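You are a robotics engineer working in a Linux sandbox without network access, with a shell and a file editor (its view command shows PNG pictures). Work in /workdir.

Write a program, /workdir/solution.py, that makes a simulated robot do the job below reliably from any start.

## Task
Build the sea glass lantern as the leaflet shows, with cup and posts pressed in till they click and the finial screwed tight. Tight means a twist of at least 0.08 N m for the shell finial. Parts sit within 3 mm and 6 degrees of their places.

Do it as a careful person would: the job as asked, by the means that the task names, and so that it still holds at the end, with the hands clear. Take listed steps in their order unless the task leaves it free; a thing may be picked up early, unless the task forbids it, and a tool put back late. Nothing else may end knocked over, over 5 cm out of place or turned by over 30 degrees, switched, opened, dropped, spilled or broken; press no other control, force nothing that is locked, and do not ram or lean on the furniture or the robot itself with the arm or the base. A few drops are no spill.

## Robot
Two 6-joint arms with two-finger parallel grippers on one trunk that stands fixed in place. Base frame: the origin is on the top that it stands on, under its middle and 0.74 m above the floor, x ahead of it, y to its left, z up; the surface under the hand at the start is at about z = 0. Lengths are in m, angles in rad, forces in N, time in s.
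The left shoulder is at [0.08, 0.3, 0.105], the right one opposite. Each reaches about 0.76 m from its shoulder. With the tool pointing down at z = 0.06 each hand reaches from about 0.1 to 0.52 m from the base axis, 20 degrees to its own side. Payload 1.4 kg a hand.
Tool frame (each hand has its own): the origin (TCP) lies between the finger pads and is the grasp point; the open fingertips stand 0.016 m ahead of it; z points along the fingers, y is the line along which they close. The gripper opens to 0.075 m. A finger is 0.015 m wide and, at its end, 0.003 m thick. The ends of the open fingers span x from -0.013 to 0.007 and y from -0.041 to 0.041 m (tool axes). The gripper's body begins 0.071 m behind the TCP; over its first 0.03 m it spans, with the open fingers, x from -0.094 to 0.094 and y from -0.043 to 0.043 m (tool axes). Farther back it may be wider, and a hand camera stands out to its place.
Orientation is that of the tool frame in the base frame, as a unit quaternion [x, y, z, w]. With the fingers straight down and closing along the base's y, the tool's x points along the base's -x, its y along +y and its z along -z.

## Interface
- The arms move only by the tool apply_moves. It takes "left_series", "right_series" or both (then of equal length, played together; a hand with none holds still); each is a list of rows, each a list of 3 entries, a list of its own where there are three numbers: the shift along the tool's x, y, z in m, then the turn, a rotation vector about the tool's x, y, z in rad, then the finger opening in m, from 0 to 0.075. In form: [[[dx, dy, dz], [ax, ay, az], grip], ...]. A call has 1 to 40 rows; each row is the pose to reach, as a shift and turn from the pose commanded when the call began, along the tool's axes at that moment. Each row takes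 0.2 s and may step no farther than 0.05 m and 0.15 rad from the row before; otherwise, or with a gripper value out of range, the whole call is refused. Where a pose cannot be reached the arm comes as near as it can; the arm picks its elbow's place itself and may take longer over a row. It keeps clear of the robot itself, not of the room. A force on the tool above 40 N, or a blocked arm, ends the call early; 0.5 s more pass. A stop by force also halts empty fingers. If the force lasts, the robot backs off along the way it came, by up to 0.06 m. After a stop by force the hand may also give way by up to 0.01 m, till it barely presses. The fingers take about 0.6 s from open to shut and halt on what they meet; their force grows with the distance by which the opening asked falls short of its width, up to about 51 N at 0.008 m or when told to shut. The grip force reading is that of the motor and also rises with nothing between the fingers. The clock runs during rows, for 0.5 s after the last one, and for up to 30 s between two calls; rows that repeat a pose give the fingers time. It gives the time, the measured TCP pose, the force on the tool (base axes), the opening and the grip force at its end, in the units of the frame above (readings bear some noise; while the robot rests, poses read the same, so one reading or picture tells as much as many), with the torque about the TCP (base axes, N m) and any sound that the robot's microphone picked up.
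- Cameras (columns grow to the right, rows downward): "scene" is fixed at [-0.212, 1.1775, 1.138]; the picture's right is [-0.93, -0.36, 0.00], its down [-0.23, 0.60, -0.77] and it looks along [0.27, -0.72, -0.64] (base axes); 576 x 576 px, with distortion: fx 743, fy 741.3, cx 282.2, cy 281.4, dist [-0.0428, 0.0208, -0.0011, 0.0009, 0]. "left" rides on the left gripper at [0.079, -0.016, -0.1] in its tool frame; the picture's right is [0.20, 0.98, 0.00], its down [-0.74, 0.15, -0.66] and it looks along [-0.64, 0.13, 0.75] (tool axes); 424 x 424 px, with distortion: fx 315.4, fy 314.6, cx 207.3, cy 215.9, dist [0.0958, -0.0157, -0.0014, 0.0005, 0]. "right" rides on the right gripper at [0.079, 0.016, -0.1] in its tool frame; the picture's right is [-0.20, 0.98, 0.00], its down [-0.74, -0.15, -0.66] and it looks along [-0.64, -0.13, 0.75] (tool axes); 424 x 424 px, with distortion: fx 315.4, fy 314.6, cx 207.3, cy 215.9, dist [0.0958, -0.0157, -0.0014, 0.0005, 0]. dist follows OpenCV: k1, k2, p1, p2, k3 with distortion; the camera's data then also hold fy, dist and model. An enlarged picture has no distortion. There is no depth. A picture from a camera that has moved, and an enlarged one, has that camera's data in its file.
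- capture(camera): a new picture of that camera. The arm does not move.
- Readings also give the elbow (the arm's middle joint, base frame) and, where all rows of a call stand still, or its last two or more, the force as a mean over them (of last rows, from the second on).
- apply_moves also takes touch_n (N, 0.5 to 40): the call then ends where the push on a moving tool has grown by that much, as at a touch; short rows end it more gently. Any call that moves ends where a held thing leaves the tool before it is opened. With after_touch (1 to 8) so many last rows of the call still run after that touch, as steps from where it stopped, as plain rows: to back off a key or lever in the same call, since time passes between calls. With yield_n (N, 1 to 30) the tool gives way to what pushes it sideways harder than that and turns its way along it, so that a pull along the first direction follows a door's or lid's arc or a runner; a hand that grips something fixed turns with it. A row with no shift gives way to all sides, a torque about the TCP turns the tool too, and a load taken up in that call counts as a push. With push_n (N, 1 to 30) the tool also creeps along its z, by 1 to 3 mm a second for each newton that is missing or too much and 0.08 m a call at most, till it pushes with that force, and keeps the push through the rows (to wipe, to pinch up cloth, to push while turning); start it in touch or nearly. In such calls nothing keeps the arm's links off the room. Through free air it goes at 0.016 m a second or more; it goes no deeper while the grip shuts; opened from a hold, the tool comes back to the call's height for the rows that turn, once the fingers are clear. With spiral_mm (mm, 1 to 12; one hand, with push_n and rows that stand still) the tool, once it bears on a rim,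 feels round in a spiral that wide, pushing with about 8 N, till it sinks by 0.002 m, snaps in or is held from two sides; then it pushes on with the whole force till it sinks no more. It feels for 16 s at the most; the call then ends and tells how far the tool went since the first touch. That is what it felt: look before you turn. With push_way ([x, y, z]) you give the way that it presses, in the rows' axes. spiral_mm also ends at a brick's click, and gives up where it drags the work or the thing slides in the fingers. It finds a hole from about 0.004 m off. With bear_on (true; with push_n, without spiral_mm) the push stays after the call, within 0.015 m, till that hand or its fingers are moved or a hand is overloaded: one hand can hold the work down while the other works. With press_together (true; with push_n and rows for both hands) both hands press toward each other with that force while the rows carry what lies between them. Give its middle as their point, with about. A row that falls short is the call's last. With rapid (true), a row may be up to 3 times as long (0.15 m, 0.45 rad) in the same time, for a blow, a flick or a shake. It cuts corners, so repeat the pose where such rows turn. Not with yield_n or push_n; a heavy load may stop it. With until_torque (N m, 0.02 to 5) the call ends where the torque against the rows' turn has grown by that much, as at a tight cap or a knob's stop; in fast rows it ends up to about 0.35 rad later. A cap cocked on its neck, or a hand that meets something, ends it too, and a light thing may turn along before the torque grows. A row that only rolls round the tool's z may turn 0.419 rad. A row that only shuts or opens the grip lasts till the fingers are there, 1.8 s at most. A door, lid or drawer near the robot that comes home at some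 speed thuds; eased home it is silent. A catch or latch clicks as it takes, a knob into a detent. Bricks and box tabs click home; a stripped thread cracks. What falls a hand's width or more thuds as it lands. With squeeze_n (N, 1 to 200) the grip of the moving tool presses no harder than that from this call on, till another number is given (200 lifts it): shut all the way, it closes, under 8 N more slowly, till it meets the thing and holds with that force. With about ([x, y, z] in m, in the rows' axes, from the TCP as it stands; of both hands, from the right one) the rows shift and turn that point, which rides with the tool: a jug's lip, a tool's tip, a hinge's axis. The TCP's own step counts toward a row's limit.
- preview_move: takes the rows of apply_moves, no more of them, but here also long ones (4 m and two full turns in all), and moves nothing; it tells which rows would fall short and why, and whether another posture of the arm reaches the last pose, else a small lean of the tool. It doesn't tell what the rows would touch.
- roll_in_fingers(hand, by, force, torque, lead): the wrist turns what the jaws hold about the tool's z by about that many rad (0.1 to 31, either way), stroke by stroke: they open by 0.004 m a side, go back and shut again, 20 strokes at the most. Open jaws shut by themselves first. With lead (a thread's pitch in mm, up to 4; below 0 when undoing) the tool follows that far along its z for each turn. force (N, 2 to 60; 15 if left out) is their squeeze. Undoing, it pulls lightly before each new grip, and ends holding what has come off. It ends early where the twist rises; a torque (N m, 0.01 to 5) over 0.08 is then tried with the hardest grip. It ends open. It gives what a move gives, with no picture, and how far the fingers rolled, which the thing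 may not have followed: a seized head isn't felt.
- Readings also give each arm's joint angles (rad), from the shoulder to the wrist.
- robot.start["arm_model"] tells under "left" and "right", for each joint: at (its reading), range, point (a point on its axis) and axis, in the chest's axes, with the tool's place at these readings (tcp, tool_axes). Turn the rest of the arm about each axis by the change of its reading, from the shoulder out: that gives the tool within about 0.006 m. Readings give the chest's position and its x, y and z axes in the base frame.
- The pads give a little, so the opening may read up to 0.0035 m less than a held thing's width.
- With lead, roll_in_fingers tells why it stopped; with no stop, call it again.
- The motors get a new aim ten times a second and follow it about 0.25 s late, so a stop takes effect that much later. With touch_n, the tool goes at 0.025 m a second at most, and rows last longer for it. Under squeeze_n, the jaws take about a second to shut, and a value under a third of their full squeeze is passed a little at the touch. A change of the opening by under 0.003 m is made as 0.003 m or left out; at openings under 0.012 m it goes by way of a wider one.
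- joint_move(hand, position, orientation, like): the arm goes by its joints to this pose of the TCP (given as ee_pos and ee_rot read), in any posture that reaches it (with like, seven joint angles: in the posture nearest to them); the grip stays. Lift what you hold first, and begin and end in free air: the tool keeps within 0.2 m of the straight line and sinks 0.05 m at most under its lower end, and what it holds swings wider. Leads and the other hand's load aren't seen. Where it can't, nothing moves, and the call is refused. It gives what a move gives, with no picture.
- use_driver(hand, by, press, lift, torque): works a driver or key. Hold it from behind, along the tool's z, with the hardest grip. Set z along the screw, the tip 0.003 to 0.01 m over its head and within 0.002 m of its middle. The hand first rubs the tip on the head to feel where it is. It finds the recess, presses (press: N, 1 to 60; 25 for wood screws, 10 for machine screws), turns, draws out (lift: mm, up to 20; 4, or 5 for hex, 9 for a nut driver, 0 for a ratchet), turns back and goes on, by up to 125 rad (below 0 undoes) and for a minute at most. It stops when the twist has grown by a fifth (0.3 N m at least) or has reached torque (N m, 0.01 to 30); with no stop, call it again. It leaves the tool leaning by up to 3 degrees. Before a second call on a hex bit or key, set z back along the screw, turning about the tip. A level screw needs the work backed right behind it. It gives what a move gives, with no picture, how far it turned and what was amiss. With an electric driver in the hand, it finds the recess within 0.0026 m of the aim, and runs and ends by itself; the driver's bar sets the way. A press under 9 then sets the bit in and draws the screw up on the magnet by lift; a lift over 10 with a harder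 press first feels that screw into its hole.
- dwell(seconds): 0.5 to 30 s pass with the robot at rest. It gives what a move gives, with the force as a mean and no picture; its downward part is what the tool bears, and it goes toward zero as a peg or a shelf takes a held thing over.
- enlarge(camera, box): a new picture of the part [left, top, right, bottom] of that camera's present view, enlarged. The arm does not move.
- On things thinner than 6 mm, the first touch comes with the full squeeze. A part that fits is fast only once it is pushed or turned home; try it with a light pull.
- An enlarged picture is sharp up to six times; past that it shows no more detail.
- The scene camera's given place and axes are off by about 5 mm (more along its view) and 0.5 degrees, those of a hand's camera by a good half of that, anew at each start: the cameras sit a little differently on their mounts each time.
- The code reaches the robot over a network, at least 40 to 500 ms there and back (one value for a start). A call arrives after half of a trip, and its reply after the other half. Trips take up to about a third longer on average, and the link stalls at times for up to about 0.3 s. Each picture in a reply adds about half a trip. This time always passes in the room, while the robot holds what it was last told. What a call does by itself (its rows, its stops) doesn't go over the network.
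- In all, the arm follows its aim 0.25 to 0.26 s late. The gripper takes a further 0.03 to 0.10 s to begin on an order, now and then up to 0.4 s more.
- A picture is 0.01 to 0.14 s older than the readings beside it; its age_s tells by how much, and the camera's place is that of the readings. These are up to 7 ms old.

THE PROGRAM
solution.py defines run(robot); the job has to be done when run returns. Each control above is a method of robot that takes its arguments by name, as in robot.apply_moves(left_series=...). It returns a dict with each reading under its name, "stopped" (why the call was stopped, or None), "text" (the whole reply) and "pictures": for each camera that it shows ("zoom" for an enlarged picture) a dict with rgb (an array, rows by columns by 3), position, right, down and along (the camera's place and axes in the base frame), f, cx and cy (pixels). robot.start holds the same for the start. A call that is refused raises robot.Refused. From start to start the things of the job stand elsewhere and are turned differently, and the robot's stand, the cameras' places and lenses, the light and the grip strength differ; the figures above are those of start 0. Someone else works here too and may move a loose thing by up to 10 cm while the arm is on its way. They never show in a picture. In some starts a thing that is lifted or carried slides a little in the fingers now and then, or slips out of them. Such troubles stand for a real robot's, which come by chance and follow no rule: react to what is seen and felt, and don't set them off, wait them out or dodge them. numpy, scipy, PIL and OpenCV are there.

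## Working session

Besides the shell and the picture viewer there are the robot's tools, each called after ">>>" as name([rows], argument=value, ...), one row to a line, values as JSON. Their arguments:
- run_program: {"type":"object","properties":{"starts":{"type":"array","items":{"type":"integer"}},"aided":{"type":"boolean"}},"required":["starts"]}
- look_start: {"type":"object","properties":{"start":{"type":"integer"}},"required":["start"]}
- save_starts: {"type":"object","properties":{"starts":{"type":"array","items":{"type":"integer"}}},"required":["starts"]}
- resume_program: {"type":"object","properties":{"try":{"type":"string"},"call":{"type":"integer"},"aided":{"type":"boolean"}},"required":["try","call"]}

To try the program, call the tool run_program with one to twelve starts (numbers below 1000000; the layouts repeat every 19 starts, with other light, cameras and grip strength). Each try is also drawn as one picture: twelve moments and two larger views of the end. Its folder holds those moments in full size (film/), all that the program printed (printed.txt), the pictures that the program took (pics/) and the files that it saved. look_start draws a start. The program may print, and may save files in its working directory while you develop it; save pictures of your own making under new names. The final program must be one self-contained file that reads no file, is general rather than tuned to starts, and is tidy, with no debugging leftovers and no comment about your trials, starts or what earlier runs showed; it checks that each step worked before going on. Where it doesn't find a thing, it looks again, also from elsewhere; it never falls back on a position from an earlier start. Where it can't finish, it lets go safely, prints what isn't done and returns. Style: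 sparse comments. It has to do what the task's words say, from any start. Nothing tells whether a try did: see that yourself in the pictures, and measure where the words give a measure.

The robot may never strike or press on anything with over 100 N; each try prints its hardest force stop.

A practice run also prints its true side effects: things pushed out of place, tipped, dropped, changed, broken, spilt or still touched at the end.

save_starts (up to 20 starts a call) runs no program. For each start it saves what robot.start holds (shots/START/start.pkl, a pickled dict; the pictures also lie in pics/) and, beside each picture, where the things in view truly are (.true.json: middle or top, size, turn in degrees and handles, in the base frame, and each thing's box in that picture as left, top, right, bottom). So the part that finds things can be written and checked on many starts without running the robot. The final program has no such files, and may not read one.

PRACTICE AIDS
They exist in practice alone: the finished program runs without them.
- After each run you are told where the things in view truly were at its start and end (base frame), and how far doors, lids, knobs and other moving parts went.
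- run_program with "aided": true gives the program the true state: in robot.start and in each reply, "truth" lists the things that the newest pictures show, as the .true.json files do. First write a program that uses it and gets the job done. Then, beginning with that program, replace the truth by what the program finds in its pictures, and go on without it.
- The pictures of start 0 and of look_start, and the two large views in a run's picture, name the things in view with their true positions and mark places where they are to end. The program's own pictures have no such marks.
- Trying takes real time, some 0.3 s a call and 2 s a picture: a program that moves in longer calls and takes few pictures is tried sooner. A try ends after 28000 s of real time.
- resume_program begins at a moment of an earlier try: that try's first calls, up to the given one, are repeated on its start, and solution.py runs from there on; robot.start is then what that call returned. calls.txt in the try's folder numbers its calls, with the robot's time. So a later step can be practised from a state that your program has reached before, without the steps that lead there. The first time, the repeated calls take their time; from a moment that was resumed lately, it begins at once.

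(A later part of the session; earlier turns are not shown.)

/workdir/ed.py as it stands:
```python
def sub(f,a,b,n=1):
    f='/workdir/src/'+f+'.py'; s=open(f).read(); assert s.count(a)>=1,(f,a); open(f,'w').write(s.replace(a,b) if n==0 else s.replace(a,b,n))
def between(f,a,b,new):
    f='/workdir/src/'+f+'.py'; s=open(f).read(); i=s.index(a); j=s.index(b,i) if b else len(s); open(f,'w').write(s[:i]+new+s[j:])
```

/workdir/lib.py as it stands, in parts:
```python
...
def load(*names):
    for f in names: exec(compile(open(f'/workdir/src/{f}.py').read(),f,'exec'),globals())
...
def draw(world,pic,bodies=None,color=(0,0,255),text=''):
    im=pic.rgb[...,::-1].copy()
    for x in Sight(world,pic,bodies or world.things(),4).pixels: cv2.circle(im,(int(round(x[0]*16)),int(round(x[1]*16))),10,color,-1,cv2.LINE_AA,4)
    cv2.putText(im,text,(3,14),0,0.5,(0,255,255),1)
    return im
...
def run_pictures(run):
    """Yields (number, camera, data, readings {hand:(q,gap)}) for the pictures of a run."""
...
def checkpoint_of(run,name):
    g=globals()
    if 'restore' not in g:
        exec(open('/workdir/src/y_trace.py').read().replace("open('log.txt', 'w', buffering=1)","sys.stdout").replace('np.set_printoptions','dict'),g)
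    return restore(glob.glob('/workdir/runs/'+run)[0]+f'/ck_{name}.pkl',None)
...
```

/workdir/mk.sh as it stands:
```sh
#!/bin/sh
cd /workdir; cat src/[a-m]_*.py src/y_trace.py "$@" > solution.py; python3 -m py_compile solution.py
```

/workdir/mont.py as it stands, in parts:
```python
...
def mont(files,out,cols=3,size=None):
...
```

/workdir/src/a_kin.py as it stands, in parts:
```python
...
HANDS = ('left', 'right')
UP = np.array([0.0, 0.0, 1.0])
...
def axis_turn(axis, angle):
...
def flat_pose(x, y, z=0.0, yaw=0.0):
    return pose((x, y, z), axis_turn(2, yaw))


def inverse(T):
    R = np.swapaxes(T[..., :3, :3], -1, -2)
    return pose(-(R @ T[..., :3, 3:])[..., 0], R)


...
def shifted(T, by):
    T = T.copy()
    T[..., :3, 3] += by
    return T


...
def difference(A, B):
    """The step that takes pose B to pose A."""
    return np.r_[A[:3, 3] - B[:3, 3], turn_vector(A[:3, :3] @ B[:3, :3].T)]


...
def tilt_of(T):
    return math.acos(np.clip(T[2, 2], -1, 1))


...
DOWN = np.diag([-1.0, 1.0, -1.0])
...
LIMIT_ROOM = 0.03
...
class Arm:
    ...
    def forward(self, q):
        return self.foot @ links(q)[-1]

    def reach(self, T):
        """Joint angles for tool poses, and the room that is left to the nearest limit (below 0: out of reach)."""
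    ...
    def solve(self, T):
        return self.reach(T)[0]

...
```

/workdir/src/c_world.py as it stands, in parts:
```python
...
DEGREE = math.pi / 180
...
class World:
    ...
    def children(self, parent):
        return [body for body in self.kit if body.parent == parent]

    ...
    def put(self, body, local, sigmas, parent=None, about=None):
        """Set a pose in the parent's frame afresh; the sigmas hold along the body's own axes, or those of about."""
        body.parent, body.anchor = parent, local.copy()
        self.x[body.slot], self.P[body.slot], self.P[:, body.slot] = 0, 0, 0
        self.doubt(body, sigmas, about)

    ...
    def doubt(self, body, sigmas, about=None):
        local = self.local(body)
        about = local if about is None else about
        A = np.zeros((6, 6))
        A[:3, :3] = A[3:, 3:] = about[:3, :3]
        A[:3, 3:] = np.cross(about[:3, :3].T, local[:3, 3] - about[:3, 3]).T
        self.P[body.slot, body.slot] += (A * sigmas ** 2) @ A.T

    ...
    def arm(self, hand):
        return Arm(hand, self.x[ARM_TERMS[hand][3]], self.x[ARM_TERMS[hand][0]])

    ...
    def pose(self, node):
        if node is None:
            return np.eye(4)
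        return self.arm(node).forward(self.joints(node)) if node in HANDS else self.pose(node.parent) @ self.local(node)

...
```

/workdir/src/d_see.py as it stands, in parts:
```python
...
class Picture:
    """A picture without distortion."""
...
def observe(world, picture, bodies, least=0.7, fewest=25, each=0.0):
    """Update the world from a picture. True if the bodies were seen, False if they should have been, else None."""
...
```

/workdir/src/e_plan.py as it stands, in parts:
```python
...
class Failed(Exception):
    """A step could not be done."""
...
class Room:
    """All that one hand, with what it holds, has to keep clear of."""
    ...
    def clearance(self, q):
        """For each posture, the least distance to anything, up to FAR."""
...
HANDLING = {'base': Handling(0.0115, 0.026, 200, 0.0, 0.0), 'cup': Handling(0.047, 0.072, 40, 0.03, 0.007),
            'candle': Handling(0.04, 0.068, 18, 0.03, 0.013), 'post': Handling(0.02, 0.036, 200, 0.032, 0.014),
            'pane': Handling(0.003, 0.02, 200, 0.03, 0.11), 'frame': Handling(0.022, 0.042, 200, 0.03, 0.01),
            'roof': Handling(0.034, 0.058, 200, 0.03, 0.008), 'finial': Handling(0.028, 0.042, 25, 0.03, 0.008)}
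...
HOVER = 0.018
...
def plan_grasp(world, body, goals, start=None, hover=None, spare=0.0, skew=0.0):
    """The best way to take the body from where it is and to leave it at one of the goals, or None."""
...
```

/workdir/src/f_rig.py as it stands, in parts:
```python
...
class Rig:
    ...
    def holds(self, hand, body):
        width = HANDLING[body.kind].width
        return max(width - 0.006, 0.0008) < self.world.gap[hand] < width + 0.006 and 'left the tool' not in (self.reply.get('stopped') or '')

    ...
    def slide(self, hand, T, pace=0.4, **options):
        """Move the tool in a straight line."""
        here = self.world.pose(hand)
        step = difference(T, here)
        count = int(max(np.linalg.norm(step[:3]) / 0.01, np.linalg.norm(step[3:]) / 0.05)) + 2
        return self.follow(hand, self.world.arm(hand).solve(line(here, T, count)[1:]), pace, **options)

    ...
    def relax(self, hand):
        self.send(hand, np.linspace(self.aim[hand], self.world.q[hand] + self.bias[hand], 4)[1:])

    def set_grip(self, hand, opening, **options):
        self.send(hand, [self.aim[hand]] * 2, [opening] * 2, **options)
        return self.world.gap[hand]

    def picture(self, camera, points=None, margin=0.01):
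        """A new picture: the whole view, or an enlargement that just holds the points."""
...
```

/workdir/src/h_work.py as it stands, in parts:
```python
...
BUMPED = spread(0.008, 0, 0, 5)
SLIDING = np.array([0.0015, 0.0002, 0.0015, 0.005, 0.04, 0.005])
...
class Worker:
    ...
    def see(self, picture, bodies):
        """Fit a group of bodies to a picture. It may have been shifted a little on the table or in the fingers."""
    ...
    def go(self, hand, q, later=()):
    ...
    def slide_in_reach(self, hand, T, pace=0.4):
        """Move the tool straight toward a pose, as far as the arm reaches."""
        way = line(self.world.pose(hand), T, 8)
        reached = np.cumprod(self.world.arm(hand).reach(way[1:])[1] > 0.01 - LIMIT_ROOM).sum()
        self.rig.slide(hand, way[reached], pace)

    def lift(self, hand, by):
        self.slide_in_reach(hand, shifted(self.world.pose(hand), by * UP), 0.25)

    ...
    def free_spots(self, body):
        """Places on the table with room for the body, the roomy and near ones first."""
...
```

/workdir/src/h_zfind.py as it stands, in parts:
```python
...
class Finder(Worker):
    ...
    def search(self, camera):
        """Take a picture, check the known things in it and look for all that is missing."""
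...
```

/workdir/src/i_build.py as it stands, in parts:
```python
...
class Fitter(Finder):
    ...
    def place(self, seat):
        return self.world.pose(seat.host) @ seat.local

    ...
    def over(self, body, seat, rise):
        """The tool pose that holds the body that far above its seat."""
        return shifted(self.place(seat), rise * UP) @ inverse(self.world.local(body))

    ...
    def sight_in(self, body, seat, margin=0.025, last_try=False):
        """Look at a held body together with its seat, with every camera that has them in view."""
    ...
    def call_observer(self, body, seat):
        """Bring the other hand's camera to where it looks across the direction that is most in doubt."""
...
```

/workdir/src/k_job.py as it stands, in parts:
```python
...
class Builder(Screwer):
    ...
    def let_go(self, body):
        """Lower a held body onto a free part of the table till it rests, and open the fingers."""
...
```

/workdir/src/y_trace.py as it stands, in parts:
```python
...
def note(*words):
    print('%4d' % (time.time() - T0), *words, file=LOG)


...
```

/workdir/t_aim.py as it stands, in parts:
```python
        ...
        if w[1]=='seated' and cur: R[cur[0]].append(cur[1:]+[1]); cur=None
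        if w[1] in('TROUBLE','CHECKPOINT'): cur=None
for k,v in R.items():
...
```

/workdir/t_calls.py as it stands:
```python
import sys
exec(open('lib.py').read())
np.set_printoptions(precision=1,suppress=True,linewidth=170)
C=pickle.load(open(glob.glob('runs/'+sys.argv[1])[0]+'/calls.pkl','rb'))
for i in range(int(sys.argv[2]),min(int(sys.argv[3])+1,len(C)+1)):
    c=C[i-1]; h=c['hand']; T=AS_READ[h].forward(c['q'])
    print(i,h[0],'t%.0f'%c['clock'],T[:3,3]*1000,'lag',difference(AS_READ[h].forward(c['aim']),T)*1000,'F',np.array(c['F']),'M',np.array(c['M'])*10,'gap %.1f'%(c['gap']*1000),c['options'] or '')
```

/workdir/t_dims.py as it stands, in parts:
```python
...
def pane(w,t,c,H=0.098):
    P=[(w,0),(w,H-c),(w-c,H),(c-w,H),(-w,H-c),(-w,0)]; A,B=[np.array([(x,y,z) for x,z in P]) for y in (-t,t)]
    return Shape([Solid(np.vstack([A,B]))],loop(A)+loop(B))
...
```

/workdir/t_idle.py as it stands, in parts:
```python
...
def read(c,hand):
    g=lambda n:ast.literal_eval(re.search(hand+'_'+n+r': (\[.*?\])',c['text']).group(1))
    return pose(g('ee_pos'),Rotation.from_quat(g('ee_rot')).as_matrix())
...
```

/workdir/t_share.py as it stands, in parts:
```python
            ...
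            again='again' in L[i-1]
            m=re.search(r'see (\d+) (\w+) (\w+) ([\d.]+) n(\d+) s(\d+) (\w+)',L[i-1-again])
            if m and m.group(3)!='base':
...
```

```bash
cd /workdir && cp -r src old/src_035 && python3 - <<'E'
from ed import sub,between
sub('h_work',"""SET_DOWN =""","""SLID = np.array([0.008, 0.0008, 0.008, 0.02, 0.05, 0.02])
SET_DOWN =""")
sub('h_work','''        """Fit a group of bodies to a picture. It may have been shifted a little on the table or in the fingers."""
        world, root = self.world, bodies[0]
        seen = observe(world, picture, bodies)
''','''        """Fit a group of bodies to a picture. It may have been shifted a little on the table or in the fingers."""
        world, root = self.world, bodies[0]
        seen = observe(world, picture, bodies, 0.86 if root.kind == 'pane' and root.parent in HANDS else 0.7)
''')
sub('h_work','''        if seen is False and root.root is root:
            P = world.P.copy()
            if root.parent in HANDS:
                world.doubt(root, 4 * SLIDING, np.eye(4))
            else:
                world.doubt(root, BUMPED, flat_pose(*world.pose(root)[:3, 3]))
            seen = bool(observe(world, picture, bodies, 0.8, 90))
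            world.P = world.P if seen else P
            note('   again', '%s %.2f n%d s%.0f' % world.last, seen)  # DEBUG
        return seen
''','''        if seen is False and root.parent in HANDS:
            seen = self.see_slid(picture, root)
            note('   again', '%s %.2f n%d s%.0f' % world.last, seen)  # DEBUG
        elif seen is False and root.parent is None:
            P = world.P.copy()
            world.doubt(root, BUMPED, flat_pose(*world.pose(root)[:3, 3]))
            seen = bool(observe(world, picture, bodies, 0.8, 90))
            world.P = world.P if seen else P
            note('   again', '%s %.2f n%d s%.0f' % world.last, seen)  # DEBUG
        return seen

    def see_slid(self, picture, body):
        """Search the ways in which a held body can have slid and swung between the pads."""
        world = self.world
        state, local = (world.x.copy(), world.P.copy(), body.anchor), world.local(body)
        for least, swing in itertools.product((0.93, 0.85), (0, 0.08, -0.08, 0.16, -0.16, 0.25, -0.25, 0.35, -0.35)):
            world.put(body, pose(R=axis_turn(1, swing)) @ local, SLID, body.parent, np.eye(4))
            if observe(world, picture, [body], least, 90):
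                return True
        world.x, world.P, body.anchor = state
        return False
''')
sub('h_work','''    def withdraw(self, hand, opening):''','''    def touch_down(self, hand, most):
        """Lower the hand till what it holds rests on something."""
        tool = self.world.pose(hand)
        for depth in np.arange(0.008, most, 0.008):
            self.slide_in_reach(hand, shifted(tool, -depth * UP), 0.2)
            if self.world.pose(hand)[2, 3] > tool[2, 3] - depth + 0.005:
                break
        self.rig.relax(hand)

    def withdraw(self, hand, opening):''')
sub('h_work','''    def relay(self, body, goals):
''','''    def regrip(self, pane):
        """A pane cannot be picked up once it lies flat, so it is stood on the table between loosened fingers and gripped anew."""
        world, rig, hand, tool = self.world, self.rig, pane.parent, pane.grasps[-1].tool
        world.put(pane, inverse(tool), SLID, hand, np.eye(4))
        rests = np.array([flat_pose(*spot, yaw) for spot in self.free_spots(pane) for yaw in np.arange(12) * math.pi / 6]).reshape(-1, 4, 4)
        grasp = plan_grasp(world, pane, rests, hover=0.04, spare=0.008)
        if not grasp:
            raise Failed('there is no room to grip the pane anew')
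        note('regrip', rests[grasp.goal][:3, 3])  # DEBUG
        self.go(hand, grasp.postures[2], grasp.postures)
        self.touch_down(hand, 0.045)
        note('   touched', (world.pose(hand) - rests[grasp.goal] @ tool)[:3, 3] * 1000, rig.reply[hand + '_force'])  # DEBUG
        rig.set_grip(hand, 0.013)
        rig.slide(hand, rests[grasp.goal] @ tool, 0.2)
        rig.set_grip(hand, 0.0, squeeze_n=HANDLING['pane'].squeeze)
        self.lift(hand, 0.04)

    def relay(self, body, goals):
''')
sub('k_job','''                    for depth in np.arange(0.01, height + 0.02, 0.01):
                        self.slide_in_reach(hand, shifted(tool, -depth * UP), 0.2)
                        if world.pose(hand)[2, 3] > tool[2, 3] - depth + 0.005:
                            break
                    rig.relax(hand)
                    break
''','''                    self.touch_down(hand, height + 0.02)
                    break
''')
sub('k_job',"""        for posture, tool in zip(q[reach > 0.05], tools[reach > 0.05]):""","""        for posture in q[reach > 0.05]:""")
sub('k_job',"""        world, rig, hand = self.world, self.rig, body.parent
        T, middle""","""        world, hand = self.world, body.parent
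        T, middle""")
sub('k_job',"""        if holder in HANDS and self.rig.holds(holder, body):
            self.let_go(body)
""","""        if holder in HANDS and self.rig.holds(holder, body):
            (self.regrip if body.kind == 'pane' else self.let_go)(body)
""")
sub('i_build',"""        grasp = plan_grasp(world, body, world.pose(host) @ options)
        if not grasp:
            self.relay(body, world.pose(host) @ options)
            grasp = plan_grasp(world, body, world.pose(host) @ options)
        if not grasp:
""","""        grasp = plan_grasp(world, body, world.pose(host) @ options)
        if not grasp and body.kind != 'pane':
            self.relay(body, world.pose(host) @ options)
        elif not grasp and body.parent in HANDS:
            self.regrip(body)
        grasp = grasp or plan_grasp(world, body, world.pose(host) @ options)
        if not grasp:
""")
sub('i_build',"""        hover = world.arm(hand).solve(self.over(body, seat, HANDLING[body.kind].entry + HOVER))
        note('   hover', hover, 'tilt %.0f' % (tilt_of(world.arm(hand).forward(hover) @ pose(R=DOWN)) / DEGREE))  # DEBUG
        self.go(hand, hover)
""","""        # Panes slide farthest in the fingers, so they are brought in higher where the arm allows it.
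        rises = HANDLING[body.kind].entry + HOVER + np.array((0, 0.005, 0.01, 0.015) if body.kind == 'pane' else (0,))
        hovers, room = world.arm(hand).reach(np.array([self.over(body, seat, rise) for rise in rises]))
        hover = hovers[max(np.flatnonzero((room > 0) & (Room(world, hand, balls=()).clearance(hovers) > 0.008)), default=0)]
        note('   hover', hover, 'tilt %.0f' % (tilt_of(world.arm(hand).forward(hover) @ pose(R=DOWN)) / DEGREE), room)  # DEBUG
        self.go(hand, hover)
""")
sub('i_build',"""        stray = np.r_[self.random.normal(0, scatter, 2), 0]
""","""        stray = np.r_[self.random.normal(0, scatter, 2), 0]
        if self.world.arm(hand).reach(self.over(body, seat, entry + 0.004))[1] < -LIMIT_ROOM:
            raise Failed(f'the {body} has slid too far in the fingers')
""")
sub('i_build',"""self.place(seat)[:3, 3])[0] > 0.002):
                self.call_observer(body, seat)
""","""self.place(seat)[:3, 3])[0] > 0.001):
                self.call_observer(body, seat)
                self.sight_in(body, seat)
""")
E
./mk.sh; cat > t_slid.py <<'E'
exec(open('lib.py').read())
np.set_printoptions(precision=1,suppress=True)
P={n:(c,d,s) for n,c,d,s in run_pictures('035_start88') if 173<=n<=179}
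ims=[]
for n in P:
    k=checkpoint_of('035_start88','trouble470'); w=k.world; pane=w.children('right')[0]
    c,d,s=P[n]
    for h in s: w.q[h],w.gap[h]=s[h]
    pic=Picture(c,d); pic.number=n
    t=time.time(); r=k.see(pic,[pane])
    print(n,c,r,difference(w.local(pane),inverse(pane.grasps[-1].tool))*1000,'%.1fs'%(time.time()-t))
    ims.append(draw(w,pic,[pane],text=str((n,r))))
mont(ims,'pics/v.png',4,400)
E
OMP_NUM_THREADS=1 python3 t_slid.py
```

```text
   0    see 173 right pane 0.75 n122 s0 NO
   1    again pane 0.54 n98 s17 False
173 right False [ -2.6  -0.1   2.   10.6 -36.9  14.7] 1.6s
   1    see 174 right pane 0.41 n143 s5 NO
   3    again pane 0.53 n199 s19 False
174 right False [ -2.6  -0.1   2.   10.6 -36.9  14.7] 2.2s
   3    see 175 scene pane 0.43 n230 s8 NO
   5    again pane 0.52 n258 s19 False
175 scene False [ -2.6  -0.1   2.   10.6 -36.9  14.7] 1.8s
   5    see 176 left pane 0.24 n129 s22 NO
   7    again pane 0.84 n213 s24 False
176 left False [ -2.6  -0.1   2.   10.6 -36.9  14.7] 1.5s
   7    see 177 right pane 0.47 n123 s3 NO
   8    again pane 0.77 n99 s23 False
177 right False [ -2.6  -0.1   2.   10.6 -36.9  14.7] 1.5s
   8    see 178 scene pane 0.43 n231 s9 NO
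  10    again pane 0.25 n239 s19 False
178 scene False [ -2.6  -0.1   2.   10.6 -36.9  14.7] 1.8s
  10    see 179 left pane 0.31 n132 s5 NO
  12    again pane 0.73 n150 s25 False
179 left False [ -2.6  -0.1   2.   10.6 -36.9  14.7] 1.5s
```

View /workdir/pics/v.png

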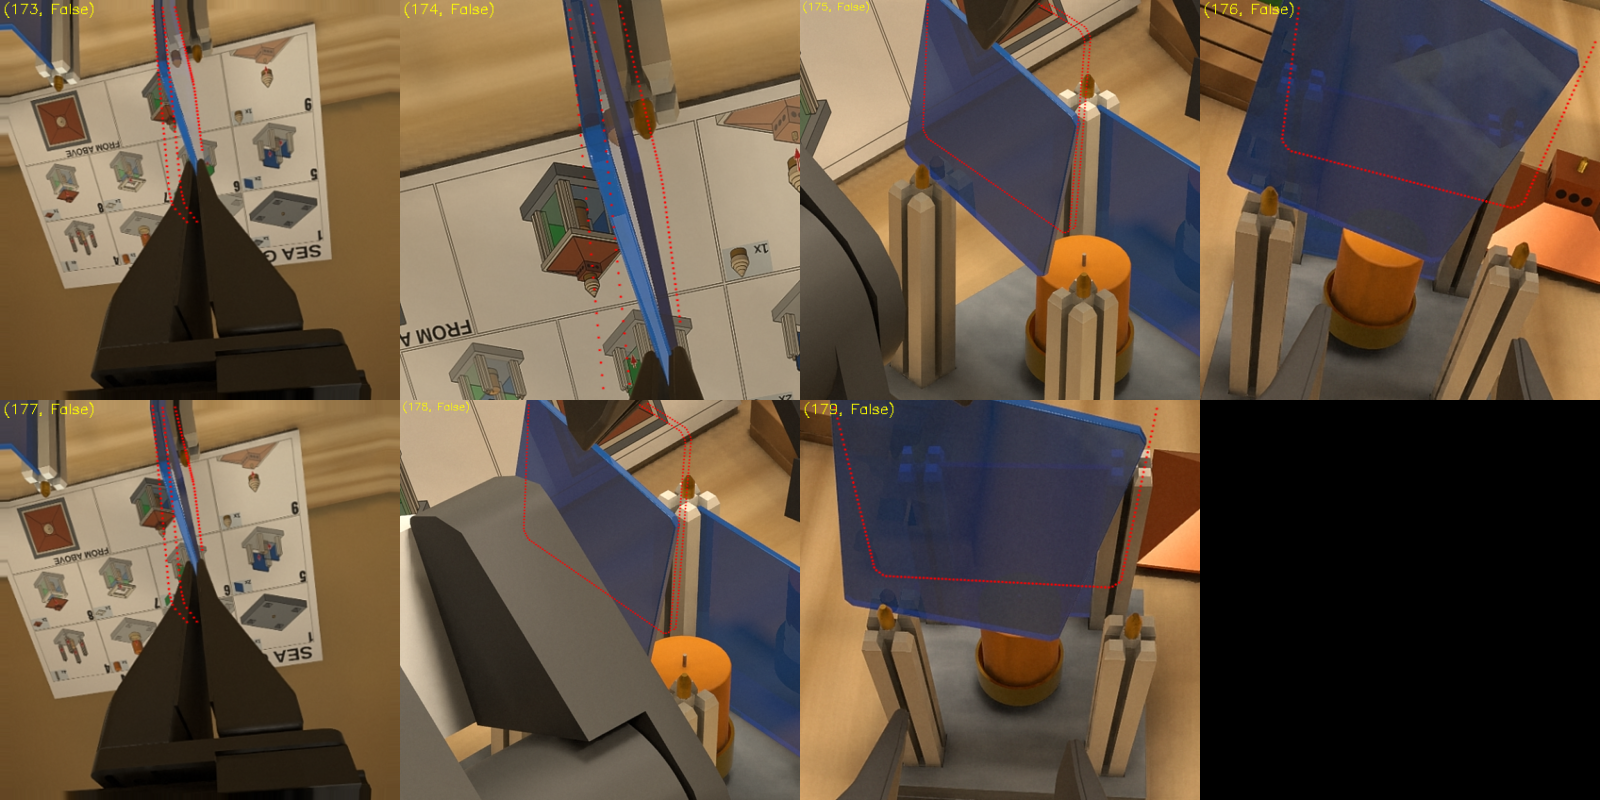

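```bash
cd /workdir && cat > t_slid2.py <<'E'
exec(open('lib.py').read())
np.set_printoptions(precision=1,suppress=True)
P={n:(c,d,s) for n,c,d,s in run_pictures('035_start88') if 173<=n<=179}
ims=[]
for n in (173,175,176,177,179):
    k=checkpoint_of('035_start88','trouble470'); w=k.world; pane=w.children('right')[0]
    c,d,s=P[n]
    for h in s: w.q[h],w.gap[h]=s[h]
    pic=Picture(c,d); pic.number=n
    nom=inverse(pane.grasps[-1].tool); x,PP=w.x.copy(),w.P.copy(); res=[]
    for z in (0,0.012,0.024):
      for sw in (0,.1,-.1,.2,-.2):
        w.x,w.P=x.copy(),PP.copy()
        w.put(pane,pose((0,0,z),axis_turn(1,sw))@nom,np.array([0.008, 0.001, 0.008, 0.04, 0.05, 0.04]),'right',np.eye(4))
        r=observe(w,pic,[pane],0.3,60)
        res.append((w.last[1],z,sw,w.last[3],difference(w.local(pane)@inverse(nom),np.eye(4))*1000,draw(w,pic,[pane],text=str(n))))
    res.sort(key=lambda r:-r[0])
    print(n,c); [print('   %.2f z %.3f sw %.1f s%.0f'%r[:4],r[4]) for r in res[:5]]
    ims.append(res[0][5])
mont(ims,'pics/v.png',3,450)
print(pane.grasps[-1].tool*1000)
E
OMP_NUM_THREADS=1 python3 t_slid2.py; python3 - <<'E'
import pickle,numpy as np
C=pickle.load(open('/workdir/runs/035_start88/calls.pkl','rb'))
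for i,c in enumerate(C):
    if 835<c['clock']<1000 and c['hand']=='right' and 265<i<300: print(i,'%.1f'%c['clock'],c['gap'],c['F'],[l for l in c['text'].split('\n') if 'right_grasp' in l])
E
```

```text
173 right
   0.63 z 0.012 sw -0.2 s10 [  -3.1   -2.4   13.1  117.2 -234.5    0.8]
   0.62 z 0.012 sw -0.1 s12 [   6.3   -2.3   13.1  121.6 -139.4   11.9]
   0.62 z 0.024 sw -0.1 s13 [   6.9   -4.2   20.6  125.1 -104.6   33.2]
   0.61 z 0.024 sw -0.2 s16 [   9.5   -4.4   24.7  122.2 -263.4   18.8]
   0.61 z 0.000 sw -0.2 s12 [  -0.8   -1.1    2.8  119.7 -261.3    2.5]
175 scene
   1.00 z 0.000 sw -0.2 s19 [  14.6    0.    27.1   75.9 -234.8  -35.3]
   1.00 z 0.012 sw -0.2 s12 [  14.4   -1.    28.5   74.8 -234.5  -35.6]
   1.00 z 0.024 sw -0.1 s16 [  14.    -1.9   30.    74.7 -231.1  -33.7]
   1.00 z 0.024 sw -0.2 s9 [  14.2   -2.    30.    73.8 -234.4  -36. ]
   0.90 z 0.000 sw -0.1 s19 [  13.6    0.7   23.4   58.9 -213.9  -13. ]
176 left
   0.99 z 0.024 sw -0.2 s9 [  14.    -0.7   28.1   68.5 -233.7  -35.5]
   0.81 z 0.024 sw -0.1 s12 [  13.    -0.5   25.5   23.2 -237.8  -24.5]
   0.80 z 0.012 sw -0.2 s11 [  12.2    1.2   23.4   11.  -235.9  -66.7]
   0.78 z 0.012 sw -0.1 s12 [  11.6   -0.3   22.2   10.1 -235.4  -14.7]
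   0.77 z 0.000 sw -0.1 s17 [   9.8   -0.8   18.1  -69.4 -234.4   28.1]
177 right
   0.87 z 0.012 sw 0.1 s17 [ 19.    0.9  16.1  87.  135.6  40. ]
   0.84 z 0.024 sw -0.1 s8 [  -6.1   -1.4   30.6   91.6 -110.4   38.6]
   0.83 z 0.000 sw -0.2 s13 [  -2.9    2.    10.2  108.5 -197.1  -17.8]
   0.83 z 0.024 sw 0.1 s8 [ 1.9 -1.2 31.7 85.  98.7 48.4]
   0.81 z 0.000 sw -0.1 s14 [ -5.9   1.9  12.  109.6 -89.5 -13.1]
179 left
   0.87 z 0.012 sw -0.2 s10 [  14.3   -1.1   26.8   58.5 -235.2  -21.3]
   0.76 z 0.024 sw -0.2 s6 [  14.2   -1.3   26.5   54.1 -235.2  -19.8]
   0.75 z 0.024 sw -0.1 s9 [  11.9   -0.6   21.7   19.3 -216.6   20.3]
   0.72 z 0.000 sw -0.2 s9 [   8.7    0.2   14.1  -41.6 -196.4   75.6]
   0.71 z 0.000 sw -0.1 s13 [   8.5    0.3   13.5  -47.2 -193.6   81.1]
[[  811.8    -0.   -584.     -5.2]
 [   -0.  -1000.      0.      0. ]
 [ -584.      0.   -811.8    80. ]
 [    0.      0.      0.   1000. ]]
```

View /workdir/pics/v.png

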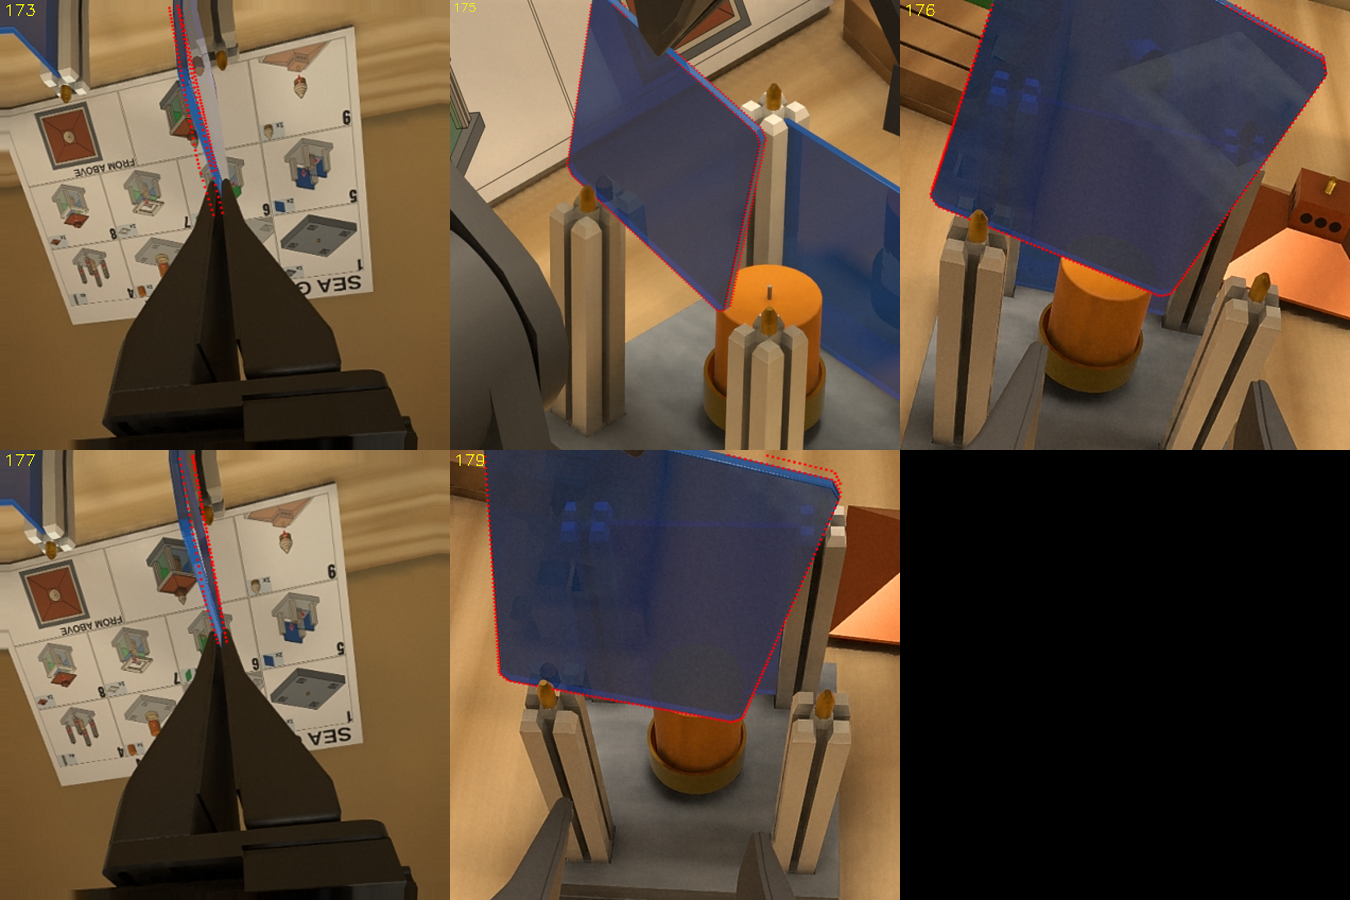

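```bash
cd /workdir && python3 - <<'E'
import pickle,numpy as np
C=pickle.load(open('/workdir/runs/035_start88/calls.pkl','rb'))
print([i+1 for i,c in enumerate(C) if c['hand']=='right' and c['gap']<0.004 and C[i-1]['gap']>0.01])
E
python3 t_calls.py 035_start88 262 280; python3 - <<'E'
import pickle,numpy as np
C=pickle.load(open('/workdir/runs/035_start88/calls.pkl','rb'))
for i in range(262,280): print(i+1,[l for l in C[i]['text'].split('\n') if 'right_grasp' in l or 'right_finger' in l])
E
ls runs/035_start88/film
```

```text
[245, 248, 283, 287, 290]
262 r t722 [325.1 -92.2 224.4] lag [-0.6  2.7  0.5 14.6 -9.3  7. ] F [2.1 2.1 2.5] M [-0.7  0.4 -0.1] gap 2.2 
263 r t724 [325.8 -91.2 221.1] lag [ -0.4   2.1   2.1  14.7 -13.6   8.9] F [1.1 1.7 1.8] M [-0.5  0.1 -0.3] gap 2.2 
264 r t726 [323.8 -92.9 222.2] lag [  0.9   1.    7.2  13.8 -21.7  -0.6] F [ 3.4  1.  -0.4] M [0.4 0.6 0. ] gap 2.2 
265 r t727 [327.6 -94.3 223.5] lag [  4.7   2.2   1.8   5.5 -14.   -1.9] F [-3.1 -1.4 -3.8] M [ 0.   0.1 -0.3] gap 2.2 
266 r t728 [327.1 -92.3 222.6] lag [ 0.3  2.7 -3.6 -2.3 -1.1 -3.2] F [0.5 0.2 1.3] M [-0.1  0.5  0.5] gap 2.2 
267 r t729 [325.9 -92.  218.5] lag [ -0.6   2.1   0.4  10.2 -16.1  -5.1] F [2.7 1.3 2.1] M [-0.3  0.5  0.3] gap 2.2 
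268 r t730 [324.4 -90.4 211.2] lag [  0.9   0.8   2.8   9.5 -18.6  -6.3] F [2.5 2.1 1.6] M [0.1 1.  0.4] gap 2.2 
269 r t732 [328.  -94.1 207.2] lag [  1.3  -1.4   3.1   0.6 -16.5   2.3] F [-1.6 -0.3 -2.4] M [ 0.2 -0.6 -0.8] gap 2.2 
270 r t733 [326.2 -92.3 202.5] lag [ -0.3   0.    2.4   0.3 -16.2   8. ] F [1.8 1.7 0.9] M [ 0.   0.5 -0.8] gap 2.2 
271 r t734 [326.5 -92.4 198. ] lag [ -1.    0.4   2.4   1.2 -19.3   9.4] F [3.5 2.6 2.6] M [-0.2  0.6 -0.5] gap 2.2 
272 r t736 [325.3 -91.6 174.3] lag [  0.3   0.3   2.3   9.4 -14.4  -4.9] F [2.5 2.  2.2] M [-0.2  0.9  0.1] gap 2.2 
273 r t738 [327.7 -93.9 154.3] lag [  0.5  -0.9   0.4   7.4 -15.3  -6.7] F [1.5 3.1 1.7] M [-0.9  0.3 -0.1] gap 2.2 
274 r t740 [326.4 -92.1 132. ] lag [ -1.1   0.4   0.8   4.9 -18.5   4.3] F [2.1 2.1 1.7] M [-0.2  0.7  0. ] gap 2.2 
275 r t742 [324.9 -91.8 111.8] lag [  0.2   0.1  -0.8   4.2 -14.4   0.6] F [3.5 2.9 5.5] M [-1.1  3.9 -0.1] gap 2.2 
276 r t743 [325.1 -92.1 112.3] lag [ 0.1  0.1 -4.6 -7.4 -3.6  4.2] F [1.7 1.2 5.6] M [-1.1  4.8 -0.5] gap 2.2 
277 r t745 [325.7 -92.7 112.6] lag [-0.5  0.7 -4.9 -7.9 -3.7  6.1] F [-0.5 -0.9  0.2] M [ 0.   0.3 -0.3] gap 20.4 
278 r t747 [291.2 -90.5 165.8] lag [  0.6  -0.1   7.1  10.3 -17.6  -7. ] F [ 0.9 -0.3 -2.1] M [0.5 0.  0.7] gap 20.4 
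279 r t751 [ 407.7 -326.5  145. ] lag [ 0.3 -0.5 -6.1  1.1  8.1  1.6] F [0.6 0.3 2.4] M [ 0.   0.2 -0.2] gap 20.4 
280 r t753 [ 426.6 -333.1  114.8] lag [-0.7 -0.2 -5.1  2.8 10.1  5.6] F [-0.3  0.4  1.5] M [-0.4  0.4 -0.6] gap 20.4 
263 ['right_finger_gap: 0.0022', 'right_grasp_force: 51.9']
264 ['right_finger_gap: 0.0022', 'right_grasp_force: 52.4']
265 ['right_finger_gap: 0.0022', 'right_grasp_force: 51.6']
266 ['right_finger_gap: 0.0022', 'right_grasp_force: 52.6']
267 ['right_finger_gap: 0.0022', 'right_grasp_force: 52.2']
268 ['right_finger_gap: 0.0022', 'right_grasp_force: 51.8']
269 ['right_finger_gap: 0.0022', 'right_grasp_force: 52.3']
270 ['right_finger_gap: 0.0022', 'right_grasp_force: 52.5']
271 ['right_finger_gap: 0.0022', 'right_grasp_force: 52.2']
272 ['right_finger_gap: 0.0022', 'right_grasp_force: 51.9']
273 ['right_finger_gap: 0.0022', 'right_grasp_force: 52.4']
274 ['right_finger_gap: 0.0022', 'right_grasp_force: 51.8']
275 ['right_finger_gap: 0.0022', 'right_grasp_force: 52.2']
276 ['right_finger_gap: 0.0022', 'right_grasp_force: 52.1']
277 ['right_finger_gap: 0.0204', 'right_grasp_force: 0.0']
278 ['right_finger_gap: 0.0204', 'right_grasp_force: 0.0']
279 ['right_finger_gap: 0.0204', 'right_grasp_force: 0.0']
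280 ['right_finger_gap: 0.0204', 'right_grasp_force: 0.1']
00_0s.png
01_29s.png
02_91s.png
03_133s.png
04_193s.png
05_275s.png
06_433s.png
07_596s.png
08_736s.png
09_832s.png
10_1029s.png
11_1173s.png
```

```bash
cd /workdir && python3 t_calls.py 035_start88 281 293;  python3 - <<'E'
import pickle,numpy as np
C=pickle.load(open('/workdir/runs/035_start88/calls.pkl','rb'))
for i in range(281,290): print(i+1,'%.1f'%C[i]['clock'],[l for l in C[i]['text'].split('\n') if 'right_grasp' in l or 'right_finger' in l])
E
cat > t_slide2.py <<'E'
exec(open('lib.py').read())
# for every seated part: how far its held pose had moved from the grasp, judged by the tool's height at release
import collections
for run in sorted(glob.glob('runs/03[245]_start*')+glob.glob('runs/029_start*')):
    L=open(run+'/log.txt').read().split('\n'); out=[]; kind=None; tot=0
    for i,l in enumerate(L):
        m=re.search(r'take (\w+) ',l)
        if m: kind=m.group(1)
        if 'again' in l and 'sight' in L[i+1] and 'True' in l: out.append(kind)
    if out: print(run[5:],out)
E
python3 t_slide2.py
```

```text
281 r t755 [ 443.2 -338.5   91.6] lag [-1.1  0.  -6.   1.3  9.   6.1] F [0.8 0.1 1.5] M [ 0.   0.3 -0.5] gap 20.4 
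282 r t756 [ 443.2 -335.4   90.3] lag [-1.1  2.4 -5.5  1.6  7.7 11.8] F [-0.5 -1.   1.3] M [-0.2  0.1  0. ] gap 20.4 
283 r t757 [ 443.2 -335.3   90.1] lag [-1.1  2.3 -5.3 -0.3  8.  11.2] F [ 0.9 -0.5  2.3] M [ 0.3  1.5 -0.2] gap 2.2 {'squeeze_n': 200}
284 r t760 [ 441.4 -336.5  134.8] lag [  2.7   0.3   9.9   0.3 -25.7   1.6] F [-0.2 -0.4 -2.5] M [-0.2 -0.5 -0.1] gap 1.8 
285 r t763 [329.2  -0.1 233.1] lag [ 1.5  5.3  0.9  8.6 -4.1  1.6] F [-1.1 -5.1 -5.2] M [-0.3 -0.2  0.5] gap 1.8 
286 l t769 [341.4 134.8 196.7] lag [  1.6   0.8  -1.6 -13.2  23.1  15.3] F [-0.2 -0.6  0.9] M [ 0.2 -0.6 -0.2] gap 36.2 
287 r t771 [331.6   0.4 232.5] lag [  1.6   3.5 -14.2  -4.2  33.    2. ] F [-1.5  2.6  8.1] M [-1.9 -0.1 -1.3] gap 1.8 
288 r t772 [331.9   2.  232. ] lag [  1.8   3.6 -24.7 -21.8  49.8  -9.9] F [-1.5  2.2 12. ] M [-2.9 -0.3 -1. ] gap 1.8 
289 l t776 [332.  108.4 201.3] lag [-1.5 -0.9 -1.1  8.  -7.1  3.6] F [2.6 2.  0.8] M [-0.3  0.  -0.3] gap 36.2 
290 r t779 [330.7   3.1 233.4] lag [-0.7  3.6 -1.6  5.8  9.   0.7] F [-1.2 -3.3 -1.3] M [ 0.2 -0.6 -0.2] gap 1.8 
291 r t782 [157.5  24.8 108.1] lag [ 17.7  -9.3 -11.7 -63.9 -50.6 -27.1] F [-6.7 -2.4  5.5] M [ 0.7 -2.2  0.4] gap 2.0 
292 r t784 [157.9  25.5 107.6] lag [ 23.3  -9.7 -21.1 -60.8 -51.4 -38.3] F [-9.   2.5 12.5] M [-1.  -5.2  0.1] gap 1.8 
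293 r t785 [156.1  25.4 108.7] lag [ 2.6  0.4 -2.6 -1.6 -2.5 -4.9] F [ 0.4 -4.3  0.3] M [-0.4 -0.4  0.7] gap 1.8 
282 756.0 ['right_finger_gap: 0.0204', 'right_grasp_force: 0.1']
283 757.2 ['right_finger_gap: 0.0022', 'right_grasp_force: 51.3']
284 759.7 ['right_finger_gap: 0.0018', 'right_grasp_force: 52.2']
285 763.1 ['right_finger_gap: 0.0018', 'right_grasp_force: 52.0']
286 769.0 ['right_finger_gap: 0.0018', 'right_grasp_force: 51.7']
287 770.6 ['right_finger_gap: 0.0018', 'right_grasp_force: 52.3']
288 771.8 ['right_finger_gap: 0.0018', 'right_grasp_force: 51.6']
289 775.5 ['right_finger_gap: 0.0018', 'right_grasp_force: 51.9']
290 778.6 ['right_finger_gap: 0.0018', 'right_grasp_force: 51.8']
029_start66 ['roof', 'roof']
029_start69 ['pane']
032_start81 ['pane']
034_start81 ['pane']
035_start87 ['pane', 'pane', 'roof']
```

```bash
cd /workdir; cat > t_slid3.py <<'E'
exec(open('lib.py').read())
np.set_printoptions(precision=1,suppress=True)
rng=np.random.default_rng(0)
def cases(run):
    L=open(f'runs/{run}/log.txt').read().split('\n'); out=[]
    for i,l in enumerate(L):
        if 'take pane' in l:
            blk=[]
            for m in L[i+1:]:
                blk.append(m)
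                if 'CHECKPOINT' in m: break
            if 'left' not in blk[-1]: continue
            n=[int(re.search(r'see (\d+)',m).group(1)) for m in blk if re.search(r'see \d+ right pane \d',m)][0]
            out.append((n,re.search(r'CHECKPOINT (\w+)',blk[-1]).group(1)))
    return out
for run in sys.argv[1:]:
    cs=dict(cases(run)); P={n:(c,d,s) for n,c,d,s in run_pictures(run) if n in cs}
    for n,ck in cs.items():
        k=checkpoint_of(run,ck); w=k.world; note=lambda *a:None
        pane=[p for p in k.panes if p.seated][-1]; pane.seated=False
        c,d,s=P[n]
        for h in s: w.q[h],w.gap[h]=s[h]
        pic=Picture(c,d); pic.number=n; nom=inverse(pane.grasps[-1].tool)
        down=-w.pose('right')[2,:3]; x,PP=w.x.copy(),w.P.copy(); line_=''
        for dist in (0,0.008,0.016,0.028):
            w.x,w.P=x.copy(),PP.copy(); sw=rng.normal(0,0.1)*(dist>0)
            w.put(pane,pose(R=axis_turn(1,sw))@pose(-down*dist)@nom,SLIDING*1.3,'right',np.eye(4))
            if os.environ.get('WIDE'): w.doubt(pane,SLID*(1,0,1,0,1,0),np.eye(4))
            t=time.time(); r=k.see(pic,[pane])
            e=difference(w.local(pane)@inverse(nom),np.eye(4))*1000
            line_+=' | %s %.2f e %4.1f sw %4.0f'%(str(r)[0],w.last[1],np.linalg.norm(e[:3]),e[4])
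        print(run[4:],n,line_)
E
python3 - <<'E'
from ed import sub,between
sub('h_work','''        for least, swing in itertools.product((0.93, 0.85), (0, 0.08, -0.08, 0.16, -0.16, 0.25, -0.25, 0.35, -0.35)):
            world.put(body, pose(R=axis_turn(1, swing)) @ local, SLID, body.parent, np.eye(4))
''','''        down = -world.pose(body.parent)[2, :3] * (1, 0, 1)
        for least, drop, swing in itertools.product((0.95, 0.85), (0, 0.014, 0.028), (0, 0.1, -0.1, 0.22, -0.22)):
            world.put(body, pose(drop * down, axis_turn(1, swing)) @ local, SLID, body.parent, np.eye(4))
''')
sub('h_work',"SLID = np.array([0.008, 0.0008, 0.008, 0.02, 0.05, 0.02])","SLID = np.array([0.008, 0.0008, 0.008, 0.03, 0.05, 0.03])")
E
export OMP_NUM_THREADS=1; python3 t_slid3.py 035_start90 035_start92 035_start94 035_start95 > b1.txt & WIDE=1 python3 t_slid3.py 035_start90 035_start92 035_start94 035_start95 > b2.txt; wait; cat b1.txt; echo; cat b2.txt; python3 t_slid.py | grep -v "see\|again"
```

```text
start90 72  | T 0.97 e  1.2 sw   -7 | T 0.97 e  1.6 sw  -23 | T 0.95 e  3.0 sw  -60 | T 0.96 e  4.4 sw  -72
start90 80  | T 0.99 e  1.2 sw   -3 | T 0.92 e  6.3 sw   35 | T 0.88 e 17.9 sw   30 | T 0.98 e  5.3 sw   14
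start90 88  | T 0.95 e  0.2 sw    5 | T 0.98 e  1.8 sw  -14 | T 0.91 e  6.5 sw    7 | T 0.95 e  1.8 sw   15
start90 96  | T 0.91 e  1.5 sw    5 | T 0.91 e  2.1 sw   -8 | T 0.86 e  6.7 sw -117 | T 0.85 e  5.8 sw  -86
start92 96  | T 0.97 e  1.0 sw    3 | T 0.91 e  5.6 sw   16 | T 0.98 e  1.6 sw    9 | T 0.98 e  2.2 sw  -16
start92 104  | T 1.00 e  0.8 sw   11 | T 0.92 e  6.6 sw   77 | T 0.90 e 14.3 sw  -33 | T 0.96 e  6.1 sw -117
start92 111  | T 0.94 e  0.4 sw   18 | T 0.94 e  1.5 sw    2 | T 0.88 e  6.3 sw   15 | T 0.95 e  2.7 sw   39
start92 118  | T 0.98 e  0.7 sw    7 | T 0.90 e  5.9 sw   59 | T 0.95 e  5.3 sw   -2 | T 0.96 e  8.2 sw  -28
start94 87  | T 0.98 e  0.1 sw   -2 | T 0.91 e  4.8 sw   22 | T 0.98 e  0.3 sw    1 | T 0.98 e  0.7 sw    3
start94 94  | T 0.99 e  0.6 sw    0 | T 0.98 e  1.5 sw  -13 | T 0.99 e  1.6 sw   12 | T 0.97 e  3.3 sw   21
start94 101  | T 0.95 e  3.4 sw  -42 | T 0.95 e  4.7 sw  -29 | T 0.95 e  3.4 sw  -46 | T 0.95 e  3.0 sw  -54
start94 110  | T 0.99 e  1.2 sw   15 | T 0.93 e  2.3 sw   29 | T 0.99 e  1.5 sw   23 | T 0.99 e  3.8 sw   49
start95 97  | T 0.94 e  1.6 sw    5 | T 0.89 e  5.4 sw   33 | T 0.89 e 12.1 sw   63 | T 0.97 e  2.4 sw  -12
start95 105  | T 0.99 e  0.7 sw   -4 | T 0.94 e  4.9 sw   30 | T 0.93 e  9.3 sw   29 | T 0.99 e  1.3 sw   -5
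start95 113  | T 0.98 e  1.3 sw   -3 | T 0.90 e  5.2 sw   19 | T 0.88 e  8.9 sw    5 | T 0.96 e  1.8 sw  -20
start95 121  | T 0.93 e  1.4 sw  -59 | T 0.95 e  1.3 sw  -84 | T 0.95 e  2.4 sw  -49 | T 0.85 e  7.6 sw -163

start90 72  | T 0.97 e  1.6 sw   -5 | T 0.97 e  1.4 sw   -5 | T 0.97 e  1.4 sw   -4 | T 0.96 e  4.4 sw  -72
start90 80  | T 1.00 e  1.3 sw   -4 | T 0.87 e 13.6 sw  -25 | T 0.90 e  7.6 sw  -20 | T 0.98 e  5.3 sw   14
start90 88  | T 0.95 e  0.3 sw    5 | T 0.96 e  2.8 sw   23 | T 0.95 e  0.5 sw   -1 | T 0.95 e  1.8 sw   15
start90 96  | T 0.94 e  1.6 sw    7 | T 0.91 e  1.7 sw    6 | T 0.91 e  1.8 sw    0 | T 0.85 e  5.8 sw  -86
start92 96  | T 0.97 e  1.2 sw    3 | T 0.97 e  1.2 sw    0 | T 0.98 e  1.2 sw    3 | T 0.89 e  7.1 sw   46
start92 104  | T 1.00 e  1.2 sw   15 | T 0.97 e  3.6 sw   33 | T 0.99 e  0.8 sw   10 | T 0.96 e  6.1 sw -117
start92 111  | T 0.92 e  0.5 sw   17 | T 0.94 e  0.5 sw   20 | T 0.94 e  1.6 sw   22 | T 0.88 e  4.0 sw   32
start92 118  | T 0.98 e  1.1 sw   10 | T 0.98 e  1.0 sw   12 | T 0.97 e  0.3 sw    1 | T 0.96 e  8.2 sw  -28
start94 87  | T 0.99 e  0.1 sw   -2 | T 0.98 e  0.2 sw   -0 | T 0.90 e  4.3 sw   25 | T 0.90 e  4.3 sw   26
start94 94  | T 0.99 e  0.7 sw    0 | T 1.00 e  0.8 sw   -0 | T 0.99 e  1.6 sw   12 | T 0.97 e  3.3 sw   21
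start94 101  | T 0.95 e  4.1 sw  -36 | T 0.89 e  1.0 sw    3 | T 0.90 e  1.2 sw    0 | T 0.95 e  3.0 sw  -54
start94 110  | T 0.99 e  1.4 sw   18 | T 0.99 e  1.3 sw   15 | T 0.99 e  1.5 sw   23 | T 0.99 e  3.8 sw   49
start95 97  | T 0.95 e  1.7 sw    5 | T 0.95 e  2.0 sw   10 | T 0.95 e  1.8 sw    5 | T 0.96 e  2.0 sw   -2
start95 105  | T 0.99 e  1.0 sw   -2 | T 0.97 e  4.3 sw  -15 | T 0.99 e  0.9 sw   -8 | T 0.93 e  4.3 sw   39
start95 113  | T 0.98 e  1.5 sw   -2 | T 0.98 e  1.5 sw   -0 | T 0.98 e  1.4 sw  -11 | T 0.98 e  1.5 sw  -11
start95 121  | T 0.94 e  1.6 sw  -59 | T 0.95 e  1.4 sw  -63 | T 0.95 e  2.4 sw  -49 | T 0.85 e  7.6 sw -163
173 right True [   2.5   -3.4   38.1   31.7 -171.5  -12.1] 0.5s
174 right False [ -2.6  -0.1   2.   10.6 -36.9  14.7] 2.7s
175 scene True [  -1.6   -7.8   38.9   74.8 -233.6  -34.1] 1.1s
176 left True [  -1.8   -6.8   37.9   68.2 -234.2  -33.4] 0.9s
177 right True [  24.5   -4.7   43.2   88.5 -103.5   31.8] 2.0s
178 scene False [ -2.6  -0.1   2.   10.6 -36.9  14.7] 3.0s
179 left True [  -0.9   -7.9   38.4   74.9 -234.7  -28.6] 1.2s
```

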